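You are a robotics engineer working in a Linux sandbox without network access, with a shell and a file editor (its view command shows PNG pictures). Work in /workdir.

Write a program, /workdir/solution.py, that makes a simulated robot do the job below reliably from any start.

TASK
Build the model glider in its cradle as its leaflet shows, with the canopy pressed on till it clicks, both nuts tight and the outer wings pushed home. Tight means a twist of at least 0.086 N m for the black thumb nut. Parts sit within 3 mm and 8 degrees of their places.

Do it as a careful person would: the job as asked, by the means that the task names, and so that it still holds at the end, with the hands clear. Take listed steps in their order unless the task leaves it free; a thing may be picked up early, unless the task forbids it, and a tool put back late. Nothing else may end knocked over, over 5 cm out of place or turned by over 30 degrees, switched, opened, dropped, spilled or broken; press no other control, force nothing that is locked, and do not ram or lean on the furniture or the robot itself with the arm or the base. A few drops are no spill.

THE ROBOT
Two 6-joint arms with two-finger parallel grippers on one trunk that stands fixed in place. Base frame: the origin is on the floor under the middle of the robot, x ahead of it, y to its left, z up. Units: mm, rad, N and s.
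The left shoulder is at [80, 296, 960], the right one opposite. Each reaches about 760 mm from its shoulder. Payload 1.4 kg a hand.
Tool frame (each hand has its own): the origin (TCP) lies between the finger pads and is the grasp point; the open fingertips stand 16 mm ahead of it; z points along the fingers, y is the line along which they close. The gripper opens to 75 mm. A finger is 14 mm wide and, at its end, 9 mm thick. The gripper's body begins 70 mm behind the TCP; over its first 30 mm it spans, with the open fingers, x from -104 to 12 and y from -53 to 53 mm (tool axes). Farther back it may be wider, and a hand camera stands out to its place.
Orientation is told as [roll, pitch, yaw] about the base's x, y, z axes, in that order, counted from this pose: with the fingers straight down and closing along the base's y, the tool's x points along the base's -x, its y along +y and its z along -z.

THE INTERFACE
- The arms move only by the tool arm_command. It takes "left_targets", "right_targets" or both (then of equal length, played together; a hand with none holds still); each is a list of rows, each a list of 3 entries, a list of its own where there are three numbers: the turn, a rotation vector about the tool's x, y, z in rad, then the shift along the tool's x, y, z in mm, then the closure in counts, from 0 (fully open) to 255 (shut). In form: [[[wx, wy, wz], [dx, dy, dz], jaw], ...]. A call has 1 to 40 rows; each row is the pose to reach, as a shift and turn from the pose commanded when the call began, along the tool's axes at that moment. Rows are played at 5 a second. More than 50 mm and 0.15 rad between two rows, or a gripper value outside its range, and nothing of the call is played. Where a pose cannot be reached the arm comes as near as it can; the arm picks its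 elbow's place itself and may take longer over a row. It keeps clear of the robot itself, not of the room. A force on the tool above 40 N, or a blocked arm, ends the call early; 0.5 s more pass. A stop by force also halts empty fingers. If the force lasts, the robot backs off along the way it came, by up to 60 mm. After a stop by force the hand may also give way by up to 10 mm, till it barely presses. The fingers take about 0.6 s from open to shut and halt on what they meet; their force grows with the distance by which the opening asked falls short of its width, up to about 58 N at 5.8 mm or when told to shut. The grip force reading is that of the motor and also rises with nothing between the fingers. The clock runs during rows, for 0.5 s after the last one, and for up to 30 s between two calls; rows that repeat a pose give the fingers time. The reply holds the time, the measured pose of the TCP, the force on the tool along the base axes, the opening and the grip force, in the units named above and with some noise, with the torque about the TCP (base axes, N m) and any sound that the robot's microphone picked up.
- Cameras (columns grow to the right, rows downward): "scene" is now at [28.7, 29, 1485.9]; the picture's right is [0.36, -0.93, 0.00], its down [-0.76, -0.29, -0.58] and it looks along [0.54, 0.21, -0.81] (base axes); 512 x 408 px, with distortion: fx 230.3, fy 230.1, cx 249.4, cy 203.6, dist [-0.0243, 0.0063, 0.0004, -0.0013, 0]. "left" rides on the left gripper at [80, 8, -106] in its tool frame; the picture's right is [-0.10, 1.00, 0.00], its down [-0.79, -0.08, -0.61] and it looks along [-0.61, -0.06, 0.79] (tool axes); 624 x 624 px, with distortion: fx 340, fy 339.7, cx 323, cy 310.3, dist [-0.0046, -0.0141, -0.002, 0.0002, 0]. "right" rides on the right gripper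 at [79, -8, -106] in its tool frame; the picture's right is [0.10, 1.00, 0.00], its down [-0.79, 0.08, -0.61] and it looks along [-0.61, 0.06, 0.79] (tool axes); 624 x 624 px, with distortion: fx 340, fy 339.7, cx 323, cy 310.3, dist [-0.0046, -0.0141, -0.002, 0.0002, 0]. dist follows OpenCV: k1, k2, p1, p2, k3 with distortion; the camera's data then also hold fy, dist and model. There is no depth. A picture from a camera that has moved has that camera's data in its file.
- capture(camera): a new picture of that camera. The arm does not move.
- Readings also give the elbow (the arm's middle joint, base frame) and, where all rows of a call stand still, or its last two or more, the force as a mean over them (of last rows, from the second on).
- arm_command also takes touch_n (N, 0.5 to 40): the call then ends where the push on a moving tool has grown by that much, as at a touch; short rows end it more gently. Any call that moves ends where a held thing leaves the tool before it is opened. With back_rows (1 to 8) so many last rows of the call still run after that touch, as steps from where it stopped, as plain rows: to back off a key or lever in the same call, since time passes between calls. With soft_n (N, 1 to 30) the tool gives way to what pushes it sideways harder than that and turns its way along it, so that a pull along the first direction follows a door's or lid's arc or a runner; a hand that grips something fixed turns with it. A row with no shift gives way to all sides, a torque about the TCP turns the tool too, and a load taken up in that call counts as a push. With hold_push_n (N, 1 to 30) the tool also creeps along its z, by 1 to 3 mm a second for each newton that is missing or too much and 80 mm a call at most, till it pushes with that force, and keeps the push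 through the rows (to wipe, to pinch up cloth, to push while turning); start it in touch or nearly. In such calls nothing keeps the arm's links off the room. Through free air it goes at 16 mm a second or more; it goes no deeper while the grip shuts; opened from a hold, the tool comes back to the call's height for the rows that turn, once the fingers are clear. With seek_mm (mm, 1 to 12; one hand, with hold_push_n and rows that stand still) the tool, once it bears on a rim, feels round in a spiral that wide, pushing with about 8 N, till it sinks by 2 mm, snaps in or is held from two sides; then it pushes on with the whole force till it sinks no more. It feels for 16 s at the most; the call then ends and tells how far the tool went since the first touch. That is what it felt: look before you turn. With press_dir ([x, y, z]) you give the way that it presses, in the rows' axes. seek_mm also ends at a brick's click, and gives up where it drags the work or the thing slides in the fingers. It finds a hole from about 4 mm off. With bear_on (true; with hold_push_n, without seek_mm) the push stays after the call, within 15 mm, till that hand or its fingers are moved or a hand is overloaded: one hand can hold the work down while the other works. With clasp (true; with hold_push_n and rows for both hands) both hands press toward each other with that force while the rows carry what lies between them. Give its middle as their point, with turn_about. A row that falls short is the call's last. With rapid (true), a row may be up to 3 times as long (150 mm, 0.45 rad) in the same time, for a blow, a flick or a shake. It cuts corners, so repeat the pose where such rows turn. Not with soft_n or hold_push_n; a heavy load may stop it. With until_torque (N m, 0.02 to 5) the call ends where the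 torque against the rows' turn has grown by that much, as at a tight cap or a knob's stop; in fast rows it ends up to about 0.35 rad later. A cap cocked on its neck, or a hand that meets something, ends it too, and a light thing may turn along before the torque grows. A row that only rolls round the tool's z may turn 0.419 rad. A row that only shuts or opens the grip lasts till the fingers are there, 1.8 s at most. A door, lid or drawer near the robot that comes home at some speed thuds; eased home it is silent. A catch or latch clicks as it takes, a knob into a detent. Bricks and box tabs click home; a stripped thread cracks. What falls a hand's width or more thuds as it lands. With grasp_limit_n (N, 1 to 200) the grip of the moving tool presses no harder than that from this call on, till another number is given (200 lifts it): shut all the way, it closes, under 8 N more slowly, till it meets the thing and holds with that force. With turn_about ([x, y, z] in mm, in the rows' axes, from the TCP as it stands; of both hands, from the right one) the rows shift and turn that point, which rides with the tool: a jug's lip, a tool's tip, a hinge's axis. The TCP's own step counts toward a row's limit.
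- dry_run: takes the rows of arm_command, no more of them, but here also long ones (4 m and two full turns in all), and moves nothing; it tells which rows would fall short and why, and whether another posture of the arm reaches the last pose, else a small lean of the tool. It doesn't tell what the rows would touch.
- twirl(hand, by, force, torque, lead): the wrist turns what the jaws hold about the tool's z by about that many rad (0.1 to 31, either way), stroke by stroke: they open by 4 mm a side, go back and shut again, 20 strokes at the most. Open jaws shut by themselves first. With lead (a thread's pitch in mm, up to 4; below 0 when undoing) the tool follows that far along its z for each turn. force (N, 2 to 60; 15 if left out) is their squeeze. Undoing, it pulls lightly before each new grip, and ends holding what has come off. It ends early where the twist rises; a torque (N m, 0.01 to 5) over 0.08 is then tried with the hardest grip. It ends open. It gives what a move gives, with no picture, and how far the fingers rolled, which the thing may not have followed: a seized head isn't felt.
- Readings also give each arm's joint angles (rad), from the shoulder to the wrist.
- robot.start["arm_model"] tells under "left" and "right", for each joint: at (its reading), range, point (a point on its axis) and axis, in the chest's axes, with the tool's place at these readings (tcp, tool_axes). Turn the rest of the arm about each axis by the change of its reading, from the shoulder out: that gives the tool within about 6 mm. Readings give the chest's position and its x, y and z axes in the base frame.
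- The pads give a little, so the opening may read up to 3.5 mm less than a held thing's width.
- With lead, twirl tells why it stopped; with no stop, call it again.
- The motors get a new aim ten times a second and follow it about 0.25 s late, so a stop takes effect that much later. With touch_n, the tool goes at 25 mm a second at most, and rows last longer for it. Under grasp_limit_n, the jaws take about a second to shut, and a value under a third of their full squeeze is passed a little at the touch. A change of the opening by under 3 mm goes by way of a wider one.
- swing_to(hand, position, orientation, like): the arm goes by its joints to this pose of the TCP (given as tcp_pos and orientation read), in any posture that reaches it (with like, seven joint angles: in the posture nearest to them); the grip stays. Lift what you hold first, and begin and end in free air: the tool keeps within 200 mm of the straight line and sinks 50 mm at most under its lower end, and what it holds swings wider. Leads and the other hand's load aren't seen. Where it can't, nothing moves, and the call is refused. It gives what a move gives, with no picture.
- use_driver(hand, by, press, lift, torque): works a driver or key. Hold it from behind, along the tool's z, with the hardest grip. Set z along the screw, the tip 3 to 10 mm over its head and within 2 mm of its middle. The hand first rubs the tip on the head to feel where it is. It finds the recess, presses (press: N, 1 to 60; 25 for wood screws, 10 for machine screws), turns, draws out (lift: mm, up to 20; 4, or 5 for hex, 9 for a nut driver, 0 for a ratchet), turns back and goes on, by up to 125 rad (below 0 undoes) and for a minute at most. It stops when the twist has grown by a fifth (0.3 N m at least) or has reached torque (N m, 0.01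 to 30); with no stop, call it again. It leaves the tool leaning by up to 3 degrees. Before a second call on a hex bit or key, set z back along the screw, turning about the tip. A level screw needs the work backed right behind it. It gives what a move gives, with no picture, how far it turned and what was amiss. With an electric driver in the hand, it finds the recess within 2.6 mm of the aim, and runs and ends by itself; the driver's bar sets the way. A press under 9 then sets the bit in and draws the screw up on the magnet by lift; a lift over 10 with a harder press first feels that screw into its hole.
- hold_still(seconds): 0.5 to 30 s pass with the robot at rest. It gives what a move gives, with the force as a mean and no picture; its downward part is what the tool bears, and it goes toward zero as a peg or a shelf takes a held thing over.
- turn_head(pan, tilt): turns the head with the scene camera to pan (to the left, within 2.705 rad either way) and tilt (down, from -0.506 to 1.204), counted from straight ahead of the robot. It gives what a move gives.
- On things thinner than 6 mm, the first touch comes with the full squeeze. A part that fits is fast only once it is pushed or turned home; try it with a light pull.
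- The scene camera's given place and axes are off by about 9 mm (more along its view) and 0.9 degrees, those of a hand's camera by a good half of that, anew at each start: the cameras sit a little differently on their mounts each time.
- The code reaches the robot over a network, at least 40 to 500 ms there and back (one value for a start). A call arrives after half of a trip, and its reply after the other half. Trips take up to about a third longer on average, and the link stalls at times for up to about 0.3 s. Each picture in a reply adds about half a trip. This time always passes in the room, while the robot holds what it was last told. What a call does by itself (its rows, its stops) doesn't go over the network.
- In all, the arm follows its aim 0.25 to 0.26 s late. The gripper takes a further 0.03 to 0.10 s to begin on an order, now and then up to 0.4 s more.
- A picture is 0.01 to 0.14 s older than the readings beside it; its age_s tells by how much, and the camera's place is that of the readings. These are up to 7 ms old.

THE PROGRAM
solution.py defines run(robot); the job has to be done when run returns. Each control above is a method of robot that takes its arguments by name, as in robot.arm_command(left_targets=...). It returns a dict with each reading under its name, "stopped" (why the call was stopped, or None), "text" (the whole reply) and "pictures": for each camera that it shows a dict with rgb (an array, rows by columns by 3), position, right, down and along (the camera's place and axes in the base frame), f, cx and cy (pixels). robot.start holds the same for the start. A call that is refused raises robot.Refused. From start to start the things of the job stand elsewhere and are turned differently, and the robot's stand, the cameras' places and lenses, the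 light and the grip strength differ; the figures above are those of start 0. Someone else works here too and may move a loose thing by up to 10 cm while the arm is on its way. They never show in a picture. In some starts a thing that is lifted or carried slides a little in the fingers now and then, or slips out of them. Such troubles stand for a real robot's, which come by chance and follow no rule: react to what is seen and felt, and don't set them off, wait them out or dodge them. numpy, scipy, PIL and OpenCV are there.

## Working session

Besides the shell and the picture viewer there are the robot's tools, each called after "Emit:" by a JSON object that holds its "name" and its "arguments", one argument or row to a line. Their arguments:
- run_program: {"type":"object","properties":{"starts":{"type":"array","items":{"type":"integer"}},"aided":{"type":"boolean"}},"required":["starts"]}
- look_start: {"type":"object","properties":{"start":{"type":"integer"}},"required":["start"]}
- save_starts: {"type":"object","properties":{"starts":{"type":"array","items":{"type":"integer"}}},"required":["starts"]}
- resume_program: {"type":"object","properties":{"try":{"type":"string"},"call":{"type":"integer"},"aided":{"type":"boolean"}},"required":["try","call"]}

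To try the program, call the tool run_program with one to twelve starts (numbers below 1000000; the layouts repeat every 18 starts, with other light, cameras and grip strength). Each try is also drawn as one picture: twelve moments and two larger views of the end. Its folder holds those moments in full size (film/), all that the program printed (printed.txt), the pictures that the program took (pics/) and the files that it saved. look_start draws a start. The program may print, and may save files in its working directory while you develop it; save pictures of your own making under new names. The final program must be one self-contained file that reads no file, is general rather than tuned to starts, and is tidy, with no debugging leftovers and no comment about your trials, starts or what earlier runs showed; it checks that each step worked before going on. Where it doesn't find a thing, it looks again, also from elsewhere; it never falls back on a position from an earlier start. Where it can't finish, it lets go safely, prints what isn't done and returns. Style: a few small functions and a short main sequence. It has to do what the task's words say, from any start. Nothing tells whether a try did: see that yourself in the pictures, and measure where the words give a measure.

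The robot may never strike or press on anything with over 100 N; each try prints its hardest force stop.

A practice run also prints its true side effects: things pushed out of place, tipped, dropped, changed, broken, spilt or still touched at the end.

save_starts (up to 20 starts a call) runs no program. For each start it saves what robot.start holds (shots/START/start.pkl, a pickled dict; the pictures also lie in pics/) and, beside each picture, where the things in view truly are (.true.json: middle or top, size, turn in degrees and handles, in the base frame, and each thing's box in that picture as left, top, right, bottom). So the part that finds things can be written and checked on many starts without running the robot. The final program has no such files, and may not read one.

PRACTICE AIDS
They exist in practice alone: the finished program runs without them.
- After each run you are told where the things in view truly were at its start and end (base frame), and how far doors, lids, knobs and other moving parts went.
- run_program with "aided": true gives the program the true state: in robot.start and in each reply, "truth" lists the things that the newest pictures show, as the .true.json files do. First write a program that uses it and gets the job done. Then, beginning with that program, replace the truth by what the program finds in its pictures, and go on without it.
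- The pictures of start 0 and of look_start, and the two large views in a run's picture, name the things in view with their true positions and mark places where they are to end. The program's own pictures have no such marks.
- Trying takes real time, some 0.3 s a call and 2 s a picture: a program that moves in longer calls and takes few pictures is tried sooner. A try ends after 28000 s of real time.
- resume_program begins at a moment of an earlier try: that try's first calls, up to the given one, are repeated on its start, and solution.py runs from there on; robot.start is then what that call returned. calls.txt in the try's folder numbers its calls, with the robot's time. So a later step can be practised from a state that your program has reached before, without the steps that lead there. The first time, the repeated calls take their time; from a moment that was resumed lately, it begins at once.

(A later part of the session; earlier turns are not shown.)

```bash
cd /workdir && ls src dev old | head -120 && wc -l src/*.py
```

```text
dev:
ba.py
ba_008_start14.pkl
base0.py
base1.py
build.py
cal14.pkl
cal14.py
cams14.pkl
cams14_0.pkl
cams14_1.pkl
cr.pkl
data.py
det.py
drops.py
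ed.py
errfit.py
ev.py
events.py
evshow.py
fallen.py
finerr.py
fits.py
geo.py
grip.pkl
harness.py
heldq.py
hid.py
jt.py
kin.py
kin0.py
lib.py
logs.py
map.py
mock.py
models_before3.py
models_fit.py
models_fit2.py
models_src.py
mont.py
near.py
off.py
ov.py
p1.py
pk.py
plot.py
pods.py
podsd.py
poses14.pkl
poses14_1.pkl
refine.py
refine2.py
rel.py
replay.py
sfm.py
shapes.py
sum.sh
survey.py
sv.pkl
tr.py
tro.sh
truth.py
wend.py
wide.py
wz.py
x0.py
x1.py
x2.py
x3.py
x4.py
x5.py
x6.py
x_survey.py
yaw.py
yaw2.py

old:
src_024
src_025
src_027
src_028
src_029
src_030

src:
00_head.py
10_geometry.py
20_models.py
30_vision.py
40_arm.py
45_parts.py
50_bench.py
55_plan.py
60_skills.py
70_main.py
    18 src/00_head.py
   157 src/10_geometry.py
   166 src/20_models.py
   225 src/30_vision.py
   241 src/40_arm.py
   193 src/45_parts.py
   221 src/50_bench.py
   197 src/55_plan.py
   580 src/60_skills.py
   157 src/70_main.py
  2155 total
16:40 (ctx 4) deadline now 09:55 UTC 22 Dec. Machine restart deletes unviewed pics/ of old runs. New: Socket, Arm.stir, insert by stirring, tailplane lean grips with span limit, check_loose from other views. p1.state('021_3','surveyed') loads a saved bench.
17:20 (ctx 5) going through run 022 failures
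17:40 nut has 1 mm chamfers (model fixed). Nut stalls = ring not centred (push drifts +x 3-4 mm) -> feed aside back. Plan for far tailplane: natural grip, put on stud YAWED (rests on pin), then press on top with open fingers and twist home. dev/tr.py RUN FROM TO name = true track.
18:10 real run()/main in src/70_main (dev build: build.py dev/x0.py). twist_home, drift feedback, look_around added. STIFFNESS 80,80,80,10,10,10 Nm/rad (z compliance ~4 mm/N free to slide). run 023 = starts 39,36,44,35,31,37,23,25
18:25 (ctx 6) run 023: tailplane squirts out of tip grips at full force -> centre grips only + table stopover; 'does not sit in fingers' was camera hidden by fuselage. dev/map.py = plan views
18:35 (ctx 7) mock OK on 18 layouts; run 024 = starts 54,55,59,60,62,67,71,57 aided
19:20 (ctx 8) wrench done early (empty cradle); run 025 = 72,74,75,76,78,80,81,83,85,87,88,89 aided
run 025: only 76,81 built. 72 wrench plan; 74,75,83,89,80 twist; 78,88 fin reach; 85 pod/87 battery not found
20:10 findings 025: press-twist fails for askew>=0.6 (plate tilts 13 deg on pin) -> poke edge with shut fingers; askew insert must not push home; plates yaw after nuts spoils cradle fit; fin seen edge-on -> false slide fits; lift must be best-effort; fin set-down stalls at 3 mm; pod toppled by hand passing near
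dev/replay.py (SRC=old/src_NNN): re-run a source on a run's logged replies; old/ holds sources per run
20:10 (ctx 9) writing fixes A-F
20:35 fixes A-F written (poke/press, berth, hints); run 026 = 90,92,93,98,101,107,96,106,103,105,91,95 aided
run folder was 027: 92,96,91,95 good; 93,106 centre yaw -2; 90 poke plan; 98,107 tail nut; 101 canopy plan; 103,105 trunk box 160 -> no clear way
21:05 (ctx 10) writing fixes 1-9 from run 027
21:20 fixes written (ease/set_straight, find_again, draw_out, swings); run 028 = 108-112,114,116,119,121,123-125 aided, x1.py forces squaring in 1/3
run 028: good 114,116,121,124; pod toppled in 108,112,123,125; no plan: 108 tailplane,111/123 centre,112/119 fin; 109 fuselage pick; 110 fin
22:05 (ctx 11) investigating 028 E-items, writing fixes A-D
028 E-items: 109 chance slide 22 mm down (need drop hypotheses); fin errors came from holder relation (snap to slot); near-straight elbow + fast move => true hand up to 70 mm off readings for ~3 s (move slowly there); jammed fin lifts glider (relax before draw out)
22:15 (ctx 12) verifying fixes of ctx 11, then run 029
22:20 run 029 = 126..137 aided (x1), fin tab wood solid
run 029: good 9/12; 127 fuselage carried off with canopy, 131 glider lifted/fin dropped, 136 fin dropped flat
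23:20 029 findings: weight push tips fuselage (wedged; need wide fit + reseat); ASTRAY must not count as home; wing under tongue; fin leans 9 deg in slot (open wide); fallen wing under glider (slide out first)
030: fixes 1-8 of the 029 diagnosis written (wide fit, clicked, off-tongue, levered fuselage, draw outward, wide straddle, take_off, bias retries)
```

```bash
cd /workdir && cat src/40_arm.py src/45_parts.py
```

```text
# ---------------------------------------------------------------- arms

DOWN = np.diag([-1.0, 1, -1])
LINKS, ELBOW_BEND, WRIST_TO_TCP = np.array([264, np.hypot(245, 60), 74]), np.arctan2(60, 245), np.array([44, 0, 166.35])
LOWEST, HIGHEST = np.array([-2.5, -1.5, 0.4, -1.536, -1.536, -2.059]), np.array([2.5, 2.059, 3.05, 1.536, 1.536, 2.059])
# What the readings miss: the shoulder's shift, the joints' offsets, their flex and play under load, and the tool's seat.
ERROR_SPREAD = np.r_[20, 20, 5, 0.05, 0.012, 0.012, 0.03, 0.03, 0.03, 0.002, 0.002, 0.005, 0.005, [0.002] * 4, spread(0.7, 0.4)]
FRICTION = np.array([3, 8, 6, 6, 4, 3]) / 1000  # by this much each moving joint trails its command
STIFFNESS = np.array([80, 80, 80, 10, 10, 10]) * 1000  # N mm per rad
USUAL_ERRORS = np.r_[np.zeros(9), 0.001, 0.001, 0.005, 0.002, [0.002] * 4, np.zeros(6)]


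class Trouble(Exception):
    """A step has not gone as it should."""


class OutOfReach(Trouble):
    """A move would take a joint past its limit, or has no clear way."""


class Blocked(Trouble):
    """A hand has met something before its goal."""


def link_ends(joints):
    """Radius and height of the elbow, of the forearm's end and of the wrist, from the shoulder."""
    slopes = np.cumsum(joints[1:4]) - (0, ELBOW_BEND, 0)
    return 20 + np.cumsum(LINKS * np.sin(slopes)), np.cumsum(LINKS * np.cos(slopes))


def forward(joints):
    radius, height = link_ends(joints)
    turn = rz(joints[0]) @ ry(joints[1:4].sum() - np.pi) @ rx(joints[4]) @ rz(joints[5]) @ DOWN
    return pose(rz(joints[0]) @ (radius[2], 0, height[2]) + turn @ WRIST_TO_TCP, turn)


def inverse(tool):
    """The joints for a pose of the tool, or for an array of poses. Out of reach, the elbow comes out beyond its limit."""
    turn = tool[..., :3, :3] @ DOWN
    x, y, z = np.moveaxis(tool[..., :3, 3] - tool[..., :3, :3] @ WRIST_TO_TCP, -1, 0)
    azimuth = np.arctan2(y, x)
    cos, sin = np.cos(azimuth)[..., None], np.sin(azimuth)[..., None]
    outward, sideways = cos * turn[..., 0, :] + sin * turn[..., 1, :], cos * turn[..., 1, :] - sin * turn[..., 0, :]
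    slope = np.pi + np.arctan2(outward[..., 2], turn[..., 2, 2])
    radius, height = np.hypot(x, y) - 20 - LINKS[2] * np.sin(slope), z - LINKS[2] * np.cos(slope)
    stretch = (radius ** 2 + height ** 2 - LINKS[0] ** 2 - LINKS[1] ** 2) / (2 * LINKS[0] * LINKS[1])
    bend = np.arccos(stretch.clip(-1, 1))
    shoulder = np.arctan2(radius, height) - np.arctan2(LINKS[1] * np.sin(bend), LINKS[0] + LINKS[1] * np.cos(bend))
    elbow, lean, roll = bend + ELBOW_BEND, -np.arcsin(sideways[..., 2].clip(-1, 1)), np.arctan2(sideways[..., 0], sideways[..., 1])
    return np.stack([azimuth, shoulder, elbow, slope - shoulder - elbow, lean, roll], -1)


def leeway(joints):
    return np.minimum(joints - LOWEST, HIGHEST - joints).min(-1)


def deflection(joints, errors):
    """How far the links stand from the joints' readings."""
    (elbow, forearm, wrist), slope = link_ends(joints)[0], joints[1:4].sum()
    hand = wrist + 66 * np.sin(slope) * np.cos(joints[4])
    load = 0.01 * np.array([1.2 * elbow + forearm + 1.2 * hand, forearm + 1.2 * hand - 2.2 * elbow,
                            1.2 * (hand - forearm), 55 * np.sin(joints[4]) * np.cos(slope)])
    return errors[3:9] + np.r_[0, errors[9:13] * load + errors[13:17] * np.tanh(load / 0.05), 0]


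def separation(one, other, lever=100):
    """The distance between two poses in mm, a turn counted at the end of a lever."""
    return norm(to_step(inv(one) @ other) * (1, 1, 1, lever, lever, lever))


def steps_between(start, end, stride):
    """Evenly spaced joints from start to end, near enough to each other for rows. A nearly straight elbow must move slowly."""
    steps = (to_step(inv(forward(a)) @ forward(b)) for a, b in pairwise(np.linspace(start, end, 5)))
    sweep = 4 * max(max(norm(step[:3]), 333 * norm(step[3:])) for step in steps)
    stretch = abs(end[2] - start[2]) * np.interp(min(start[2], end[2]), (0.6, 1.3), (1300, 0))
    return list(np.linspace(start, end, int(max(sweep, stretch) / stride) + 2)[1:])


class Arm(Thing):
    """An arm with its hand and camera. Its pose is that of the fingers, corrected for what the readings miss."""

    def __init__(self, robot, name, side):
        super().__init__(name, hand_shape())
        self.robot, self.side, self.shoulder = robot, side, pose((60, 300 * side, 960))
        self.errors, self.sightings, self.jaw, self.load, self.clicked = USUAL_ERRORS.copy(), [], 0, None, False
        self.fingers = {side: Thing('finger', finger_shape(side), parent=self) for side in (1, -1)}
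        self.take(robot.start)
        self.aim, self.picture = self.joints, None
        self.mount = self.rated_mount = inv(self.shoulder @ forward(self.joints)) @ camera_pose(robot.start['pictures'][name])

    @property
    def lag(self):
        """How far the joints trail their command, less what a nearly straight elbow makes of a small distance."""
        lag = self.aim - self.joints
        return lag - (lag[2] - np.clip(lag[2], -0.006, 0.006)) * np.array([0, -0.5, 1, -0.5, 0, 0])

    @property
    def holds(self):
        return self.width > max(75 * (1 - self.jaw / 255) + 1.2 * (self.jaw < 255), 0.45)

    def tool(self, joints, errors=None):
        errors = self.errors if errors is None else errors
        return pose(errors[:3]) @ self.shoulder @ forward(joints + deflection(joints, errors)) @ from_step(errors[17:])

    def solve_roughly(self, tools):
        return inverse(inv(pose(self.errors[:3]) @ self.shoulder) @ tools @ from_step(-self.errors[17:])) - self.errors[3:9]

    def solve(self, tool):
        """The joints' readings at which the fingers truly have this pose."""
        rough = self.solve_roughly(tool)
        return rough + self.errors[3:9] - deflection(rough, self.errors)

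    def take(self, reply):
        turn = Rotation.from_euler('xyz', reply[self.name + '_orientation']).as_matrix() @ DOWN
        self.read(pose(reply[self.name + '_tcp_pos'], turn))
        self.width = reply[self.name + '_width']
        for sound in re.findall('snap|click|pop', ' '.join(re.findall('heard:.*', reply['text']))):
            self.clicked = sound != 'pop'
        self.force, self.torque = np.array(reply[self.name + '_wrist_force']), np.array(reply[self.name + '_ft_torque'])  #dev
        for side, finger in self.fingers.items():
            finger.place = pose((0, side * self.width / 2, 0))
        return reply

    def order(self, control, **arguments):
        try:
            return self.take(control(**arguments))
        except self.robot.Refused as refusal:
            raise Trouble(f'the {self.name} arm refused a move: {refusal}') from refusal

    def read(self, reading):
        self.joints = inverse(inv(self.shoulder) @ reading)
        self.place = self.tool(self.joints)

    def look(self):
        shot = self.robot.capture(camera=self.name)['pictures'][self.name]
        self.read(camera_pose(shot) @ inv(self.rated_mount))
        picture = Picture(shot, self.pose @ self.mount)
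        picture.shot, picture.joints = shot, self.joints
        picture.cover([self, *self.fingers.values()])
        self.picture = picture
        return picture

    def find_fingers(self, shots):
        """Finds how the camera sits on the hand, from pictures of the open fingers."""
        pictures = [Picture(shot, self.mount) for shot in shots]
        one = Thing('finger', self.fingers[1].shape, self.fingers[1].place)
        other = Thing('finger', self.fingers[-1].shape, inv(one.place) @ self.fingers[-1].place, one)
        for shift in (5, 1):
            fit(pictures, one, spread(shift, 0.4), [one, other], self.mount)
        self.mount = self.fingers[1].place @ inv(one.pose) @ self.mount

    def calibrate(self, landmark):
        """Finds the errors that best explain where the camera has seen a fixed landmark."""
        def misses(scaled):
            errors = USUAL_ERRORS + scaled * ERROR_SPREAD
            seen = [to_step(inv(landmark) @ self.tool(joints, errors) @ self.mount @ sighting) for joints, sighting in self.sightings]
            return np.r_[(np.array(seen) / spread(0.5, 0.15)).ravel(), scaled]
        scaled = least_squares(misses, (self.errors - USUAL_ERRORS) / ERROR_SPREAD, max_nfev=8).x
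        self.errors = USUAL_ERRORS + scaled * ERROR_SPREAD
        self.place = self.tool(self.joints)

    def play(self, path, stride=40, **options):
        """Commands the joints through the path, and keeps track of where the command ends. False if a twist ended it."""
        if leeway(np.array(path)).min() < min(leeway(self.aim), 0):
            raise OutOfReach(f'the {self.name} arm cannot reach that far')
        path = [joints for start, end in pairwise([self.aim, *path]) for joints in steps_between(start, end, stride)]
        for first in range(0, len(path), 40):
            part, origin = path[first:first + 40], inv(forward(self.aim))
            rows = [[step[3:].tolist(), step[:3].tolist(), self.jaw] for step in (to_step(origin @ forward(joints)) for joints in part)]
            reply = self.order(self.robot.arm_command, **{self.name + '_targets': rows}, rapid=stride > 45, **options)
            short = 'as far as the arm can' in reply['text']
            self.aim = self.joints if short or reply['stopped'] else part[-1]
            if short:
                self.renew_aim()
            if 'torque grew' in (reply['stopped'] or ''):
                return False
            if 'left the tool' in (reply['stopped'] or ''):
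                self.lose_load()
            if short or reply['stopped']:
                raise Trouble(f'the {self.name} arm was stopped: {reply["stopped"] or "out of reach"}')
        return True

    def lose_load(self):
        if self.load:
            self.load.forget()
        self.load = None

    def follow(self, corners):
        """Moves through these joints' readings, in free air."""
        lag = FRICTION * np.tanh(np.diff([self.joints, *corners], axis=0) / 0.015)
        self.play(np.clip(np.array(corners) + lag, LOWEST + 0.005, HIGHEST - 0.005))
        if abs(self.lag).max() > 0.06:
            say('DIVERGED', fmt((self.aim - self.joints) * 1000, 0), loud=True)  #dev
            self.renew_aim()

    def line_to(self, goal, stride=15):
        """Moves the fingers straight to the goal."""
        step = to_step(inv(self.pose) @ goal)
        shares = np.linspace(0, 1, int(separation(self.pose, goal, 330) / stride) + 2)[1:]
        path = np.array([self.solve(self.pose @ from_step(share * step)) for share in shares])
        kept = np.exp(-abs(path - self.joints) / 0.015)
        self.play(path + kept * self.lag + (1 - kept) * FRICTION * np.sign(path - self.joints))

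    def poise(self, goal, way, within, tries=5):
        """Comes up to the goal along the way. Each move ends a little off by chance, so it is made anew till the readings agree."""
        end = self.solve(goal)
        back = self.solve(pose(-7 * way) @ goal) - end
        aim = end - FRICTION * np.tanh(back / 0.005)
        for _ in range(tries):
            self.play([aim + back, aim + back / 2, aim], 15)
            miss = (self.pose - goal)[:3, 3]
            note('poise', self, goal)  #dev
            if miss @ way < -7:
                raise Blocked(f'something is in the way of the {self.name} hand')
            if norm(np.cross(miss, way)) < within and abs(miss @ way) < 2 * within:
                break
            aim += (end - self.joints) * min(0.7, 0.02 / abs(end - self.joints).max())

    def glide(self, tools, stride=40, force=(0, 0, 0), **options):
        """Takes the fingers through these poses, bearing with the force on what is there. False if a twist ended it."""
        levers = np.array([(forward(self.joints + 1e-4 * step) - forward(self.joints))[:3, 3] for step in np.eye(6)]) / 1e-4
        path = [self.solve(tool) + levers @ force / STIFFNESS for tool in tools]
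        path = [joints for joints in path[:-1] if leeway(joints) > 0.01] + path[-1:]
        return self.play(path + FRICTION * np.tanh(np.diff([self.joints, *path], axis=0) / 0.001), stride, **options)

    def stir(self, centre, axes, force=(0, 0, 0)):
        """Goes twice round an ellipse with these half-axes, and back to its centre."""
        count = np.arange(1, 22)
        shifts = np.minimum(1, np.minimum(count, 21 - count) / 3)[:, None] * np.c_[np.cos(0.6 * count), np.sin(0.6 * count)] @ axes
        self.glide([pose(shift) @ centre for shift in shifts], force=force)

    def open_to(self, width):
        self.jaw = int(np.clip(round(255 * (1 - width / 75)), 0, 255))
        self.play([self.aim])

    def renew_aim(self):
        """Sets the command outright, which rows only ever change by steps."""
        self.aim = self.joints + np.clip(self.lag, -0.015, 0.015)
        tool = self.shoulder @ forward(self.aim)
        turn = Rotation.from_matrix(tool[:3, :3] @ DOWN).as_euler('xyz')
        self.order(self.robot.swing_to, hand=self.name, position=tool[:3, 3].tolist(), orientation=turn.tolist())
# ---------------------------------------------------------------- the parts, how to hold them and where they go

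Grip, Site = namedtuple('Grip', 'tool width cost sidelong', defaults=[False]), namedtuple('Site', 'pose rest')
ACROSS, ALONG, AROUND = np.radians([0, 180]), np.radians([90, 270]), np.radians(np.arange(0, 360, 15))
SIDES, DOWNWARD = [(0, 1, 0), (0, -1, 0)], np.array([0.0, 0, -1])
LIFT = np.outer((0, 15, 50), UP)
DIHEDRAL, THREAD, PIN, TAIL_HOLE = 0.12, 5.5, 6.3, pose((-7.2, 0, 0))


def fingertips_at(x, y, floor, yaw, tilt):
    """The tool's pose with the pads about x and y and the fingertips down to the floor. The tilt is about the line of closing."""
    height = floor + 5 * np.cos(tilt) + 6 * abs(np.sin(tilt))
    return pose((x, y, height), rz(yaw) @ ry(-tilt) @ DOWN) @ pose((0, 0, -11))


def backward(tool):
    """The steepest way up that keeps the open fingers on either side of what is between them."""
    return unit(UP - tool[:3, 1] * tool[2, 1])


def grips(surface, spots, yaws, tilt_cost):
    """Ways to hold a surface, at spots of (x, y, floor, cost), or at a pinch a little short of them."""
    found = []
    for (*spot, cost), yaw, tilt, short in product(spots, yaws, np.radians(range(-45, 66, 5)), (0, 4)):
        tool = pose(rz(yaw) @ (-short, 0, 0)) @ fingertips_at(*spot, yaw, tilt)
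        side, across, depth = apply(inv(tool), surface).T
        between = (side < 6) & (side > 0.87 * depth - 20.5) & (abs(depth) < 16)
        held, on_pads = across[between], across[between & (side > -6)]
        if len(on_pads) and np.ptp(held) < np.ptp(on_pads) + 4:
            found.append(Grip(tool @ pose((0, (held.min() + held.max()) / 2, 0)), np.ptp(held), cost + tilt_cost * tilt ** 2 + 0.6 * short))
    return found


def sidelong_grips(surface, points, beyond, yaws, rolls=(np.pi / 2,)):
    """Ways to hold a surface that has rolled over to either side, with the fingertips down to so far beyond one of the points."""
    found = []
    for side, roll in product((1, -1), rolls):
        turn = rx(side * roll)
        spots = [(x, y, z - beyond, 0.5) for x, y, z in points @ turn.T]
        for grip in grips(surface @ turn.T, spots, side * yaws, 0.3):
            if grip.tool[:3, 2] @ turn[:, 2] < -0.3:
                found.append(Grip(pose(turn=turn.T) @ grip.tool, grip.width, grip.cost, True))
    return found


def swivel(angle):
    """A turn of the tailplane about the hole for its stud."""
    return TAIL_HOLE @ pose(turn=rz(angle)) @ inv(TAIL_HOLE)


class Socket(namedtuple('Socket', 'body seat depth way push')):
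    """Where a part goes: its pose on the body, how deep it goes in along which of its own axes, and how far the hand pushes on."""

    @property
    def pose(self):
        return self.body.pose @ self.seat

    @property
    def inward(self):
        return self.pose[:3, :3] @ self.way

    def tool(self, arm, before, aside=0):
        """The tool's pose that holds the load so far before the seat. At the end of the arm's reach the load leans a little."""
        place = self.pose[:3, 3] - before * self.inward + aside
        tools = np.array([pose(place, ry(-lean) @ self.pose[:3, :3]) for lean in np.radians(range(8))]) @ inv(arm.load.place)
        return tools[np.minimum(leeway(arm.solve_roughly(pose((4, 0, 0)) @ tools)), 0.04).argmax()]


class Part(Thing):
    """A part of the glider. Its seat is its place on the body that takes it; it goes in by its depth, along its way.
    It goes in just as well with any of its turns about the vertical, and at a pinch askew, to be twisted home later.
    It rests on its holder, if it has one, at that height. Should it fall, one of its falls tells which side of it comes to lie lowest."""

    def __init__(self, name, shape, body, seat, depth, spots, yaws=ACROSS,
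                 turns=(0,), askew=(), holder=None, height=0, way=(0, 0, -1), push=6, dullness=1, roll=2, hole=None, clamps=None, squeeze=75, tilt_cost=1,
                 falls=(), sidelong=None):
        super().__init__(name, shape)
        surface = np.vstack([shape.points, shape.skin])
        self.grips = grips(surface, spots, yaws, tilt_cost) + (sidelong_grips(surface, *sidelong) if sidelong else [])
        self.falls = [np.eye(3), *(turn_onto(DOWNWARD, lowest) for lowest in falls)]
        self.turns = np.array([pose(turn=rz(turn)) for turn in turns])
        self.seatings = np.array([*self.turns, *(raised(swivel(angle), PIN) for angle in askew)])
        self.body, self.seat, self.depth, self.way, self.hole, self.clamps = body, seat, depth, np.array(way, float), hole, clamps
        self.holder, self.upright = holder and Thing(name + "'s holder", holder), pose((0, 0, TABLE + height))
        self.push, self.dullness, self.roll, self.squeeze = push, dullness, roll, squeeze
        self.rest, self.origin, self.grasped = self.upright, None, None
        self.hints, self.last_seen, self.misses, self.seen_from = [], [], [], None

    @property
    def lying(self):
        """Its pose, with the height and slant that its way of resting gives it."""
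        shift = self.pose @ inv(self.rest)
        level = pose(turn=rz(heading(shift))) @ self.rest
        return pose((self.middle - apply(level, self.shape.middle)) * (1, 1, 0)) @ level

    @property
    def berth(self):
        return 4 * (self.name == 'pod' and self.parent is None)

    @property
    def on_holder(self):
        return self.holder is not None and self.rest is self.upright

    @property
    def engaged(self):
        """Whether it sticks in its socket, at least part of the way."""
        return norm((self.pose - self.goal)[:3, 3]) < self.depth + 4

    @property
    def slid(self):
        """Whether it has moved much in the fingers."""
        return separation(inv(self.grasped), inv(self.place), 30) > 6

    @property
    def mishaps(self):
        """The turns and heights in which it may lie after a fall. The pod needs no more than a push for that."""
        if self.grasped is None:
            return [(turn, 0) for turn in self.falls[1:3] if self.name == 'pod']
        on_plate = [(self.falls[0], self.goal[2, 3] - THREAD - TABLE)] if self.clamps and self.body.parent else []
        return [*product(self.falls, (0, 8)), *on_plate]

    def credit(self, where):
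        """How far a find there is to be trusted: less, if that is far from where the part has been, or where it was missed."""
        middle = apply(where, self.shape.middle)
        away = min((norm((middle - seen)[:2]) for seen in self.last_seen), default=0)
        return np.interp(away, (130, 280), (1, 0.8)) * 0.85 ** sum(norm(middle - miss) < 18 for miss in self.misses)

    def standing(self, turn):
        """Its pose, turned so, with its middle over the origin and its lowest point level with it."""
        corners = self.shape.corners @ turn.T
        return pose(-np.r_[(turn @ self.shape.middle)[:2], corners[:, 2].min()], turn)

    def forget(self, missed=False):
        """Notes that its place is not known. If it was missed there, what looks like it there is trusted less from now on."""
        if self.place is not None:
            self.last_seen.append(self.middle)
            self.misses += [self.middle] * missed
        self.parent = self.place = None

    @property
    def goal(self):
        return (self.body.goal if self.body.parent is None and isinstance(self.body, Part) else self.body.pose) @ self.seat

    @property
    def entry(self):
        """Shifts from the goal that the hand passes through."""
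        mouth = self.goal[:3, :3] @ self.way * -(self.depth + 12)
        return [*LIFT[:2], mouth, mouth + (0, 0, 25)]


def glider_parts(cradle):
    """The parts in the order of the leaflet."""
    def by_chord(rear, spans, shallow):
        spots = [(rear, y, floor, abs(y) / 40 + cost) for y, (floor, cost) in product(spans, ((-3, 0), (0.9, shallow)))]
        return dict(spots=spots, yaws=ALONG, height=18, push=4.5)

    def nut(name, plate, x, z):
        return Part(name, nut_shape(), fuselage, pose((x, 0, z + THREAD)), 3.5, [(0, 0, 1.3, 0)], AROUND,
                    turns=AROUND, push=3.5, hole=pose(), clamps=plate, squeeze=3, falls=SIDES[:1], sidelong=([(0, 0, 5.5)], 5, ALONG))

    def wing(colour, side):
        rails = [box(-30, 30, side * y0, side * y1, -18, top) for y0, y1, top in ((13, 133, -12), (19, 27, 0), (119, 127, 0))]
        spots = [(28, side * y, floor, cost) for y, floor, cost in ((10, -3, 0), (38, -3, 0.5), (60, -3, 1), (38, 1, 1.5), (10, 1, 1.5), (60, 1, 2))]
        return Part(colour + ' wing', wing_shape(colour, side), centre, pose((0, side * 45.6, -0.3), rx(side * DIHEDRAL)), 25, spots, ALONG,
                    holder=Shape([('', rail) for rail in rails]), height=18, way=(0, -side, 0), push=9)

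    fuselage = Part('fuselage', fuselage_shape(), cradle, pose((4.6, 0, 29.8)), 9.5, [(20, 0, 13, 0), (-5, 0, 13, 0.5), (-25, 0, 13, 1)],
                    holder=trestle_shape(), height=16, falls=SIDES, sidelong=([(116, 0, 23.75)], 5, ACROSS, np.radians(range(25, 66, 10))))
    centre = Part('wing centre', centre_shape(), fuselage, pose((29.5, 0, 45.7)), 17.5,
                  holder=rack_shape(-41, 130, 50, 30), **by_chord(28, (20, -20, 40, -40), 2))
    parts = [fuselage,
             Part('battery', battery_shape(), fuselage, pose((-34.65, 0, 15.7)), 14, [(0, 0, 16.5, 0)], turns=ACROSS,
                  falls=SIDES[:1], sidelong=([(0, 0, 18)], 5, ALONG)),
             Part('weight', weight_shape(), fuselage, pose((-68.6, 0, 16.2)), 13.5, [(0, 0, 16.5, 0)], AROUND, turns=AROUND,
                  falls=SIDES[:1], sidelong=([(0, 0, 18)], 5, ALONG)),
             Part('canopy', canopy_shape(), fuselage, pose((-50, 0, 29.8)), 11, [(8, 0, 2.5, 0)], push=10),
             Part('tailplane', tailplane_shape(), fuselage, pose((182.25, 0, 31.5)), 13.5, holder=rack_shape(-128, 43, 50, 30),
                  hole=TAIL_HOLE, askew=np.outer((0.35, 0.6, 0.85, 1.1), (1, -1)).flat, **by_chord(21, (0, 7, -7), 0.6)),
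             centre, nut('wing nut', 'wing centre', 19.3, 55.7), nut('tail nut', 'tailplane', 175.05, 37.3),
             Part('fin', fin_shape(), fuselage, pose((216.9, 0, 31.5)), 11, [(8, 0, 22, 0), (13, 0, 35, 0.2), (3, 0, 22, 0.5), (7, 0, 35, 0.6), (11, 0, 42, 0.9)], holder=stand_shape(), height=20,
                  falls=SIDES, sidelong=([(12, 0, 22), (15, 0, 35)], 2, ALONG + 0.2)),
             Part('pod', pod_shape(), fuselage, pose((74.1, 0, 33.7)), 12, [(-1, 0, 42, 0)], dullness=1.25, roll=7, tilt_cost=3,
                  falls=[(-0.51, 0.845, -0.15), (-0.51, -0.845, -0.15), (0.9, 0.2, -0.38), (0.9, -0.2, -0.38)], sidelong=([(22.1, 0, 48.75)], -15, ALONG)),
             wing('green', 1), wing('red', -1)]
    return {part.name: part for part in parts}


def fixtures(cradle):
    """What the hands keep clear of besides the parts: the leaflet, the other kits on the table, and the robot's trunk."""
    blocks = {'leaflet': apply(pose((227, 0, 0), ry(0.64)), box(0, 60, -135, 255, 0, 340)), 'building board': box(-125, 90, 415, 800, 0, 20),
              'other kits': box(-130, 300, 465, 800, 0, 55)}
    found = [Thing(name, Shape([('white', block)]), cradle.pose) for name, block in blocks.items()]
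    return [*found, Thing('trunk', Shape([('black', box(-200, 130, -380, 380, 600, 1060))]), pose())]
```

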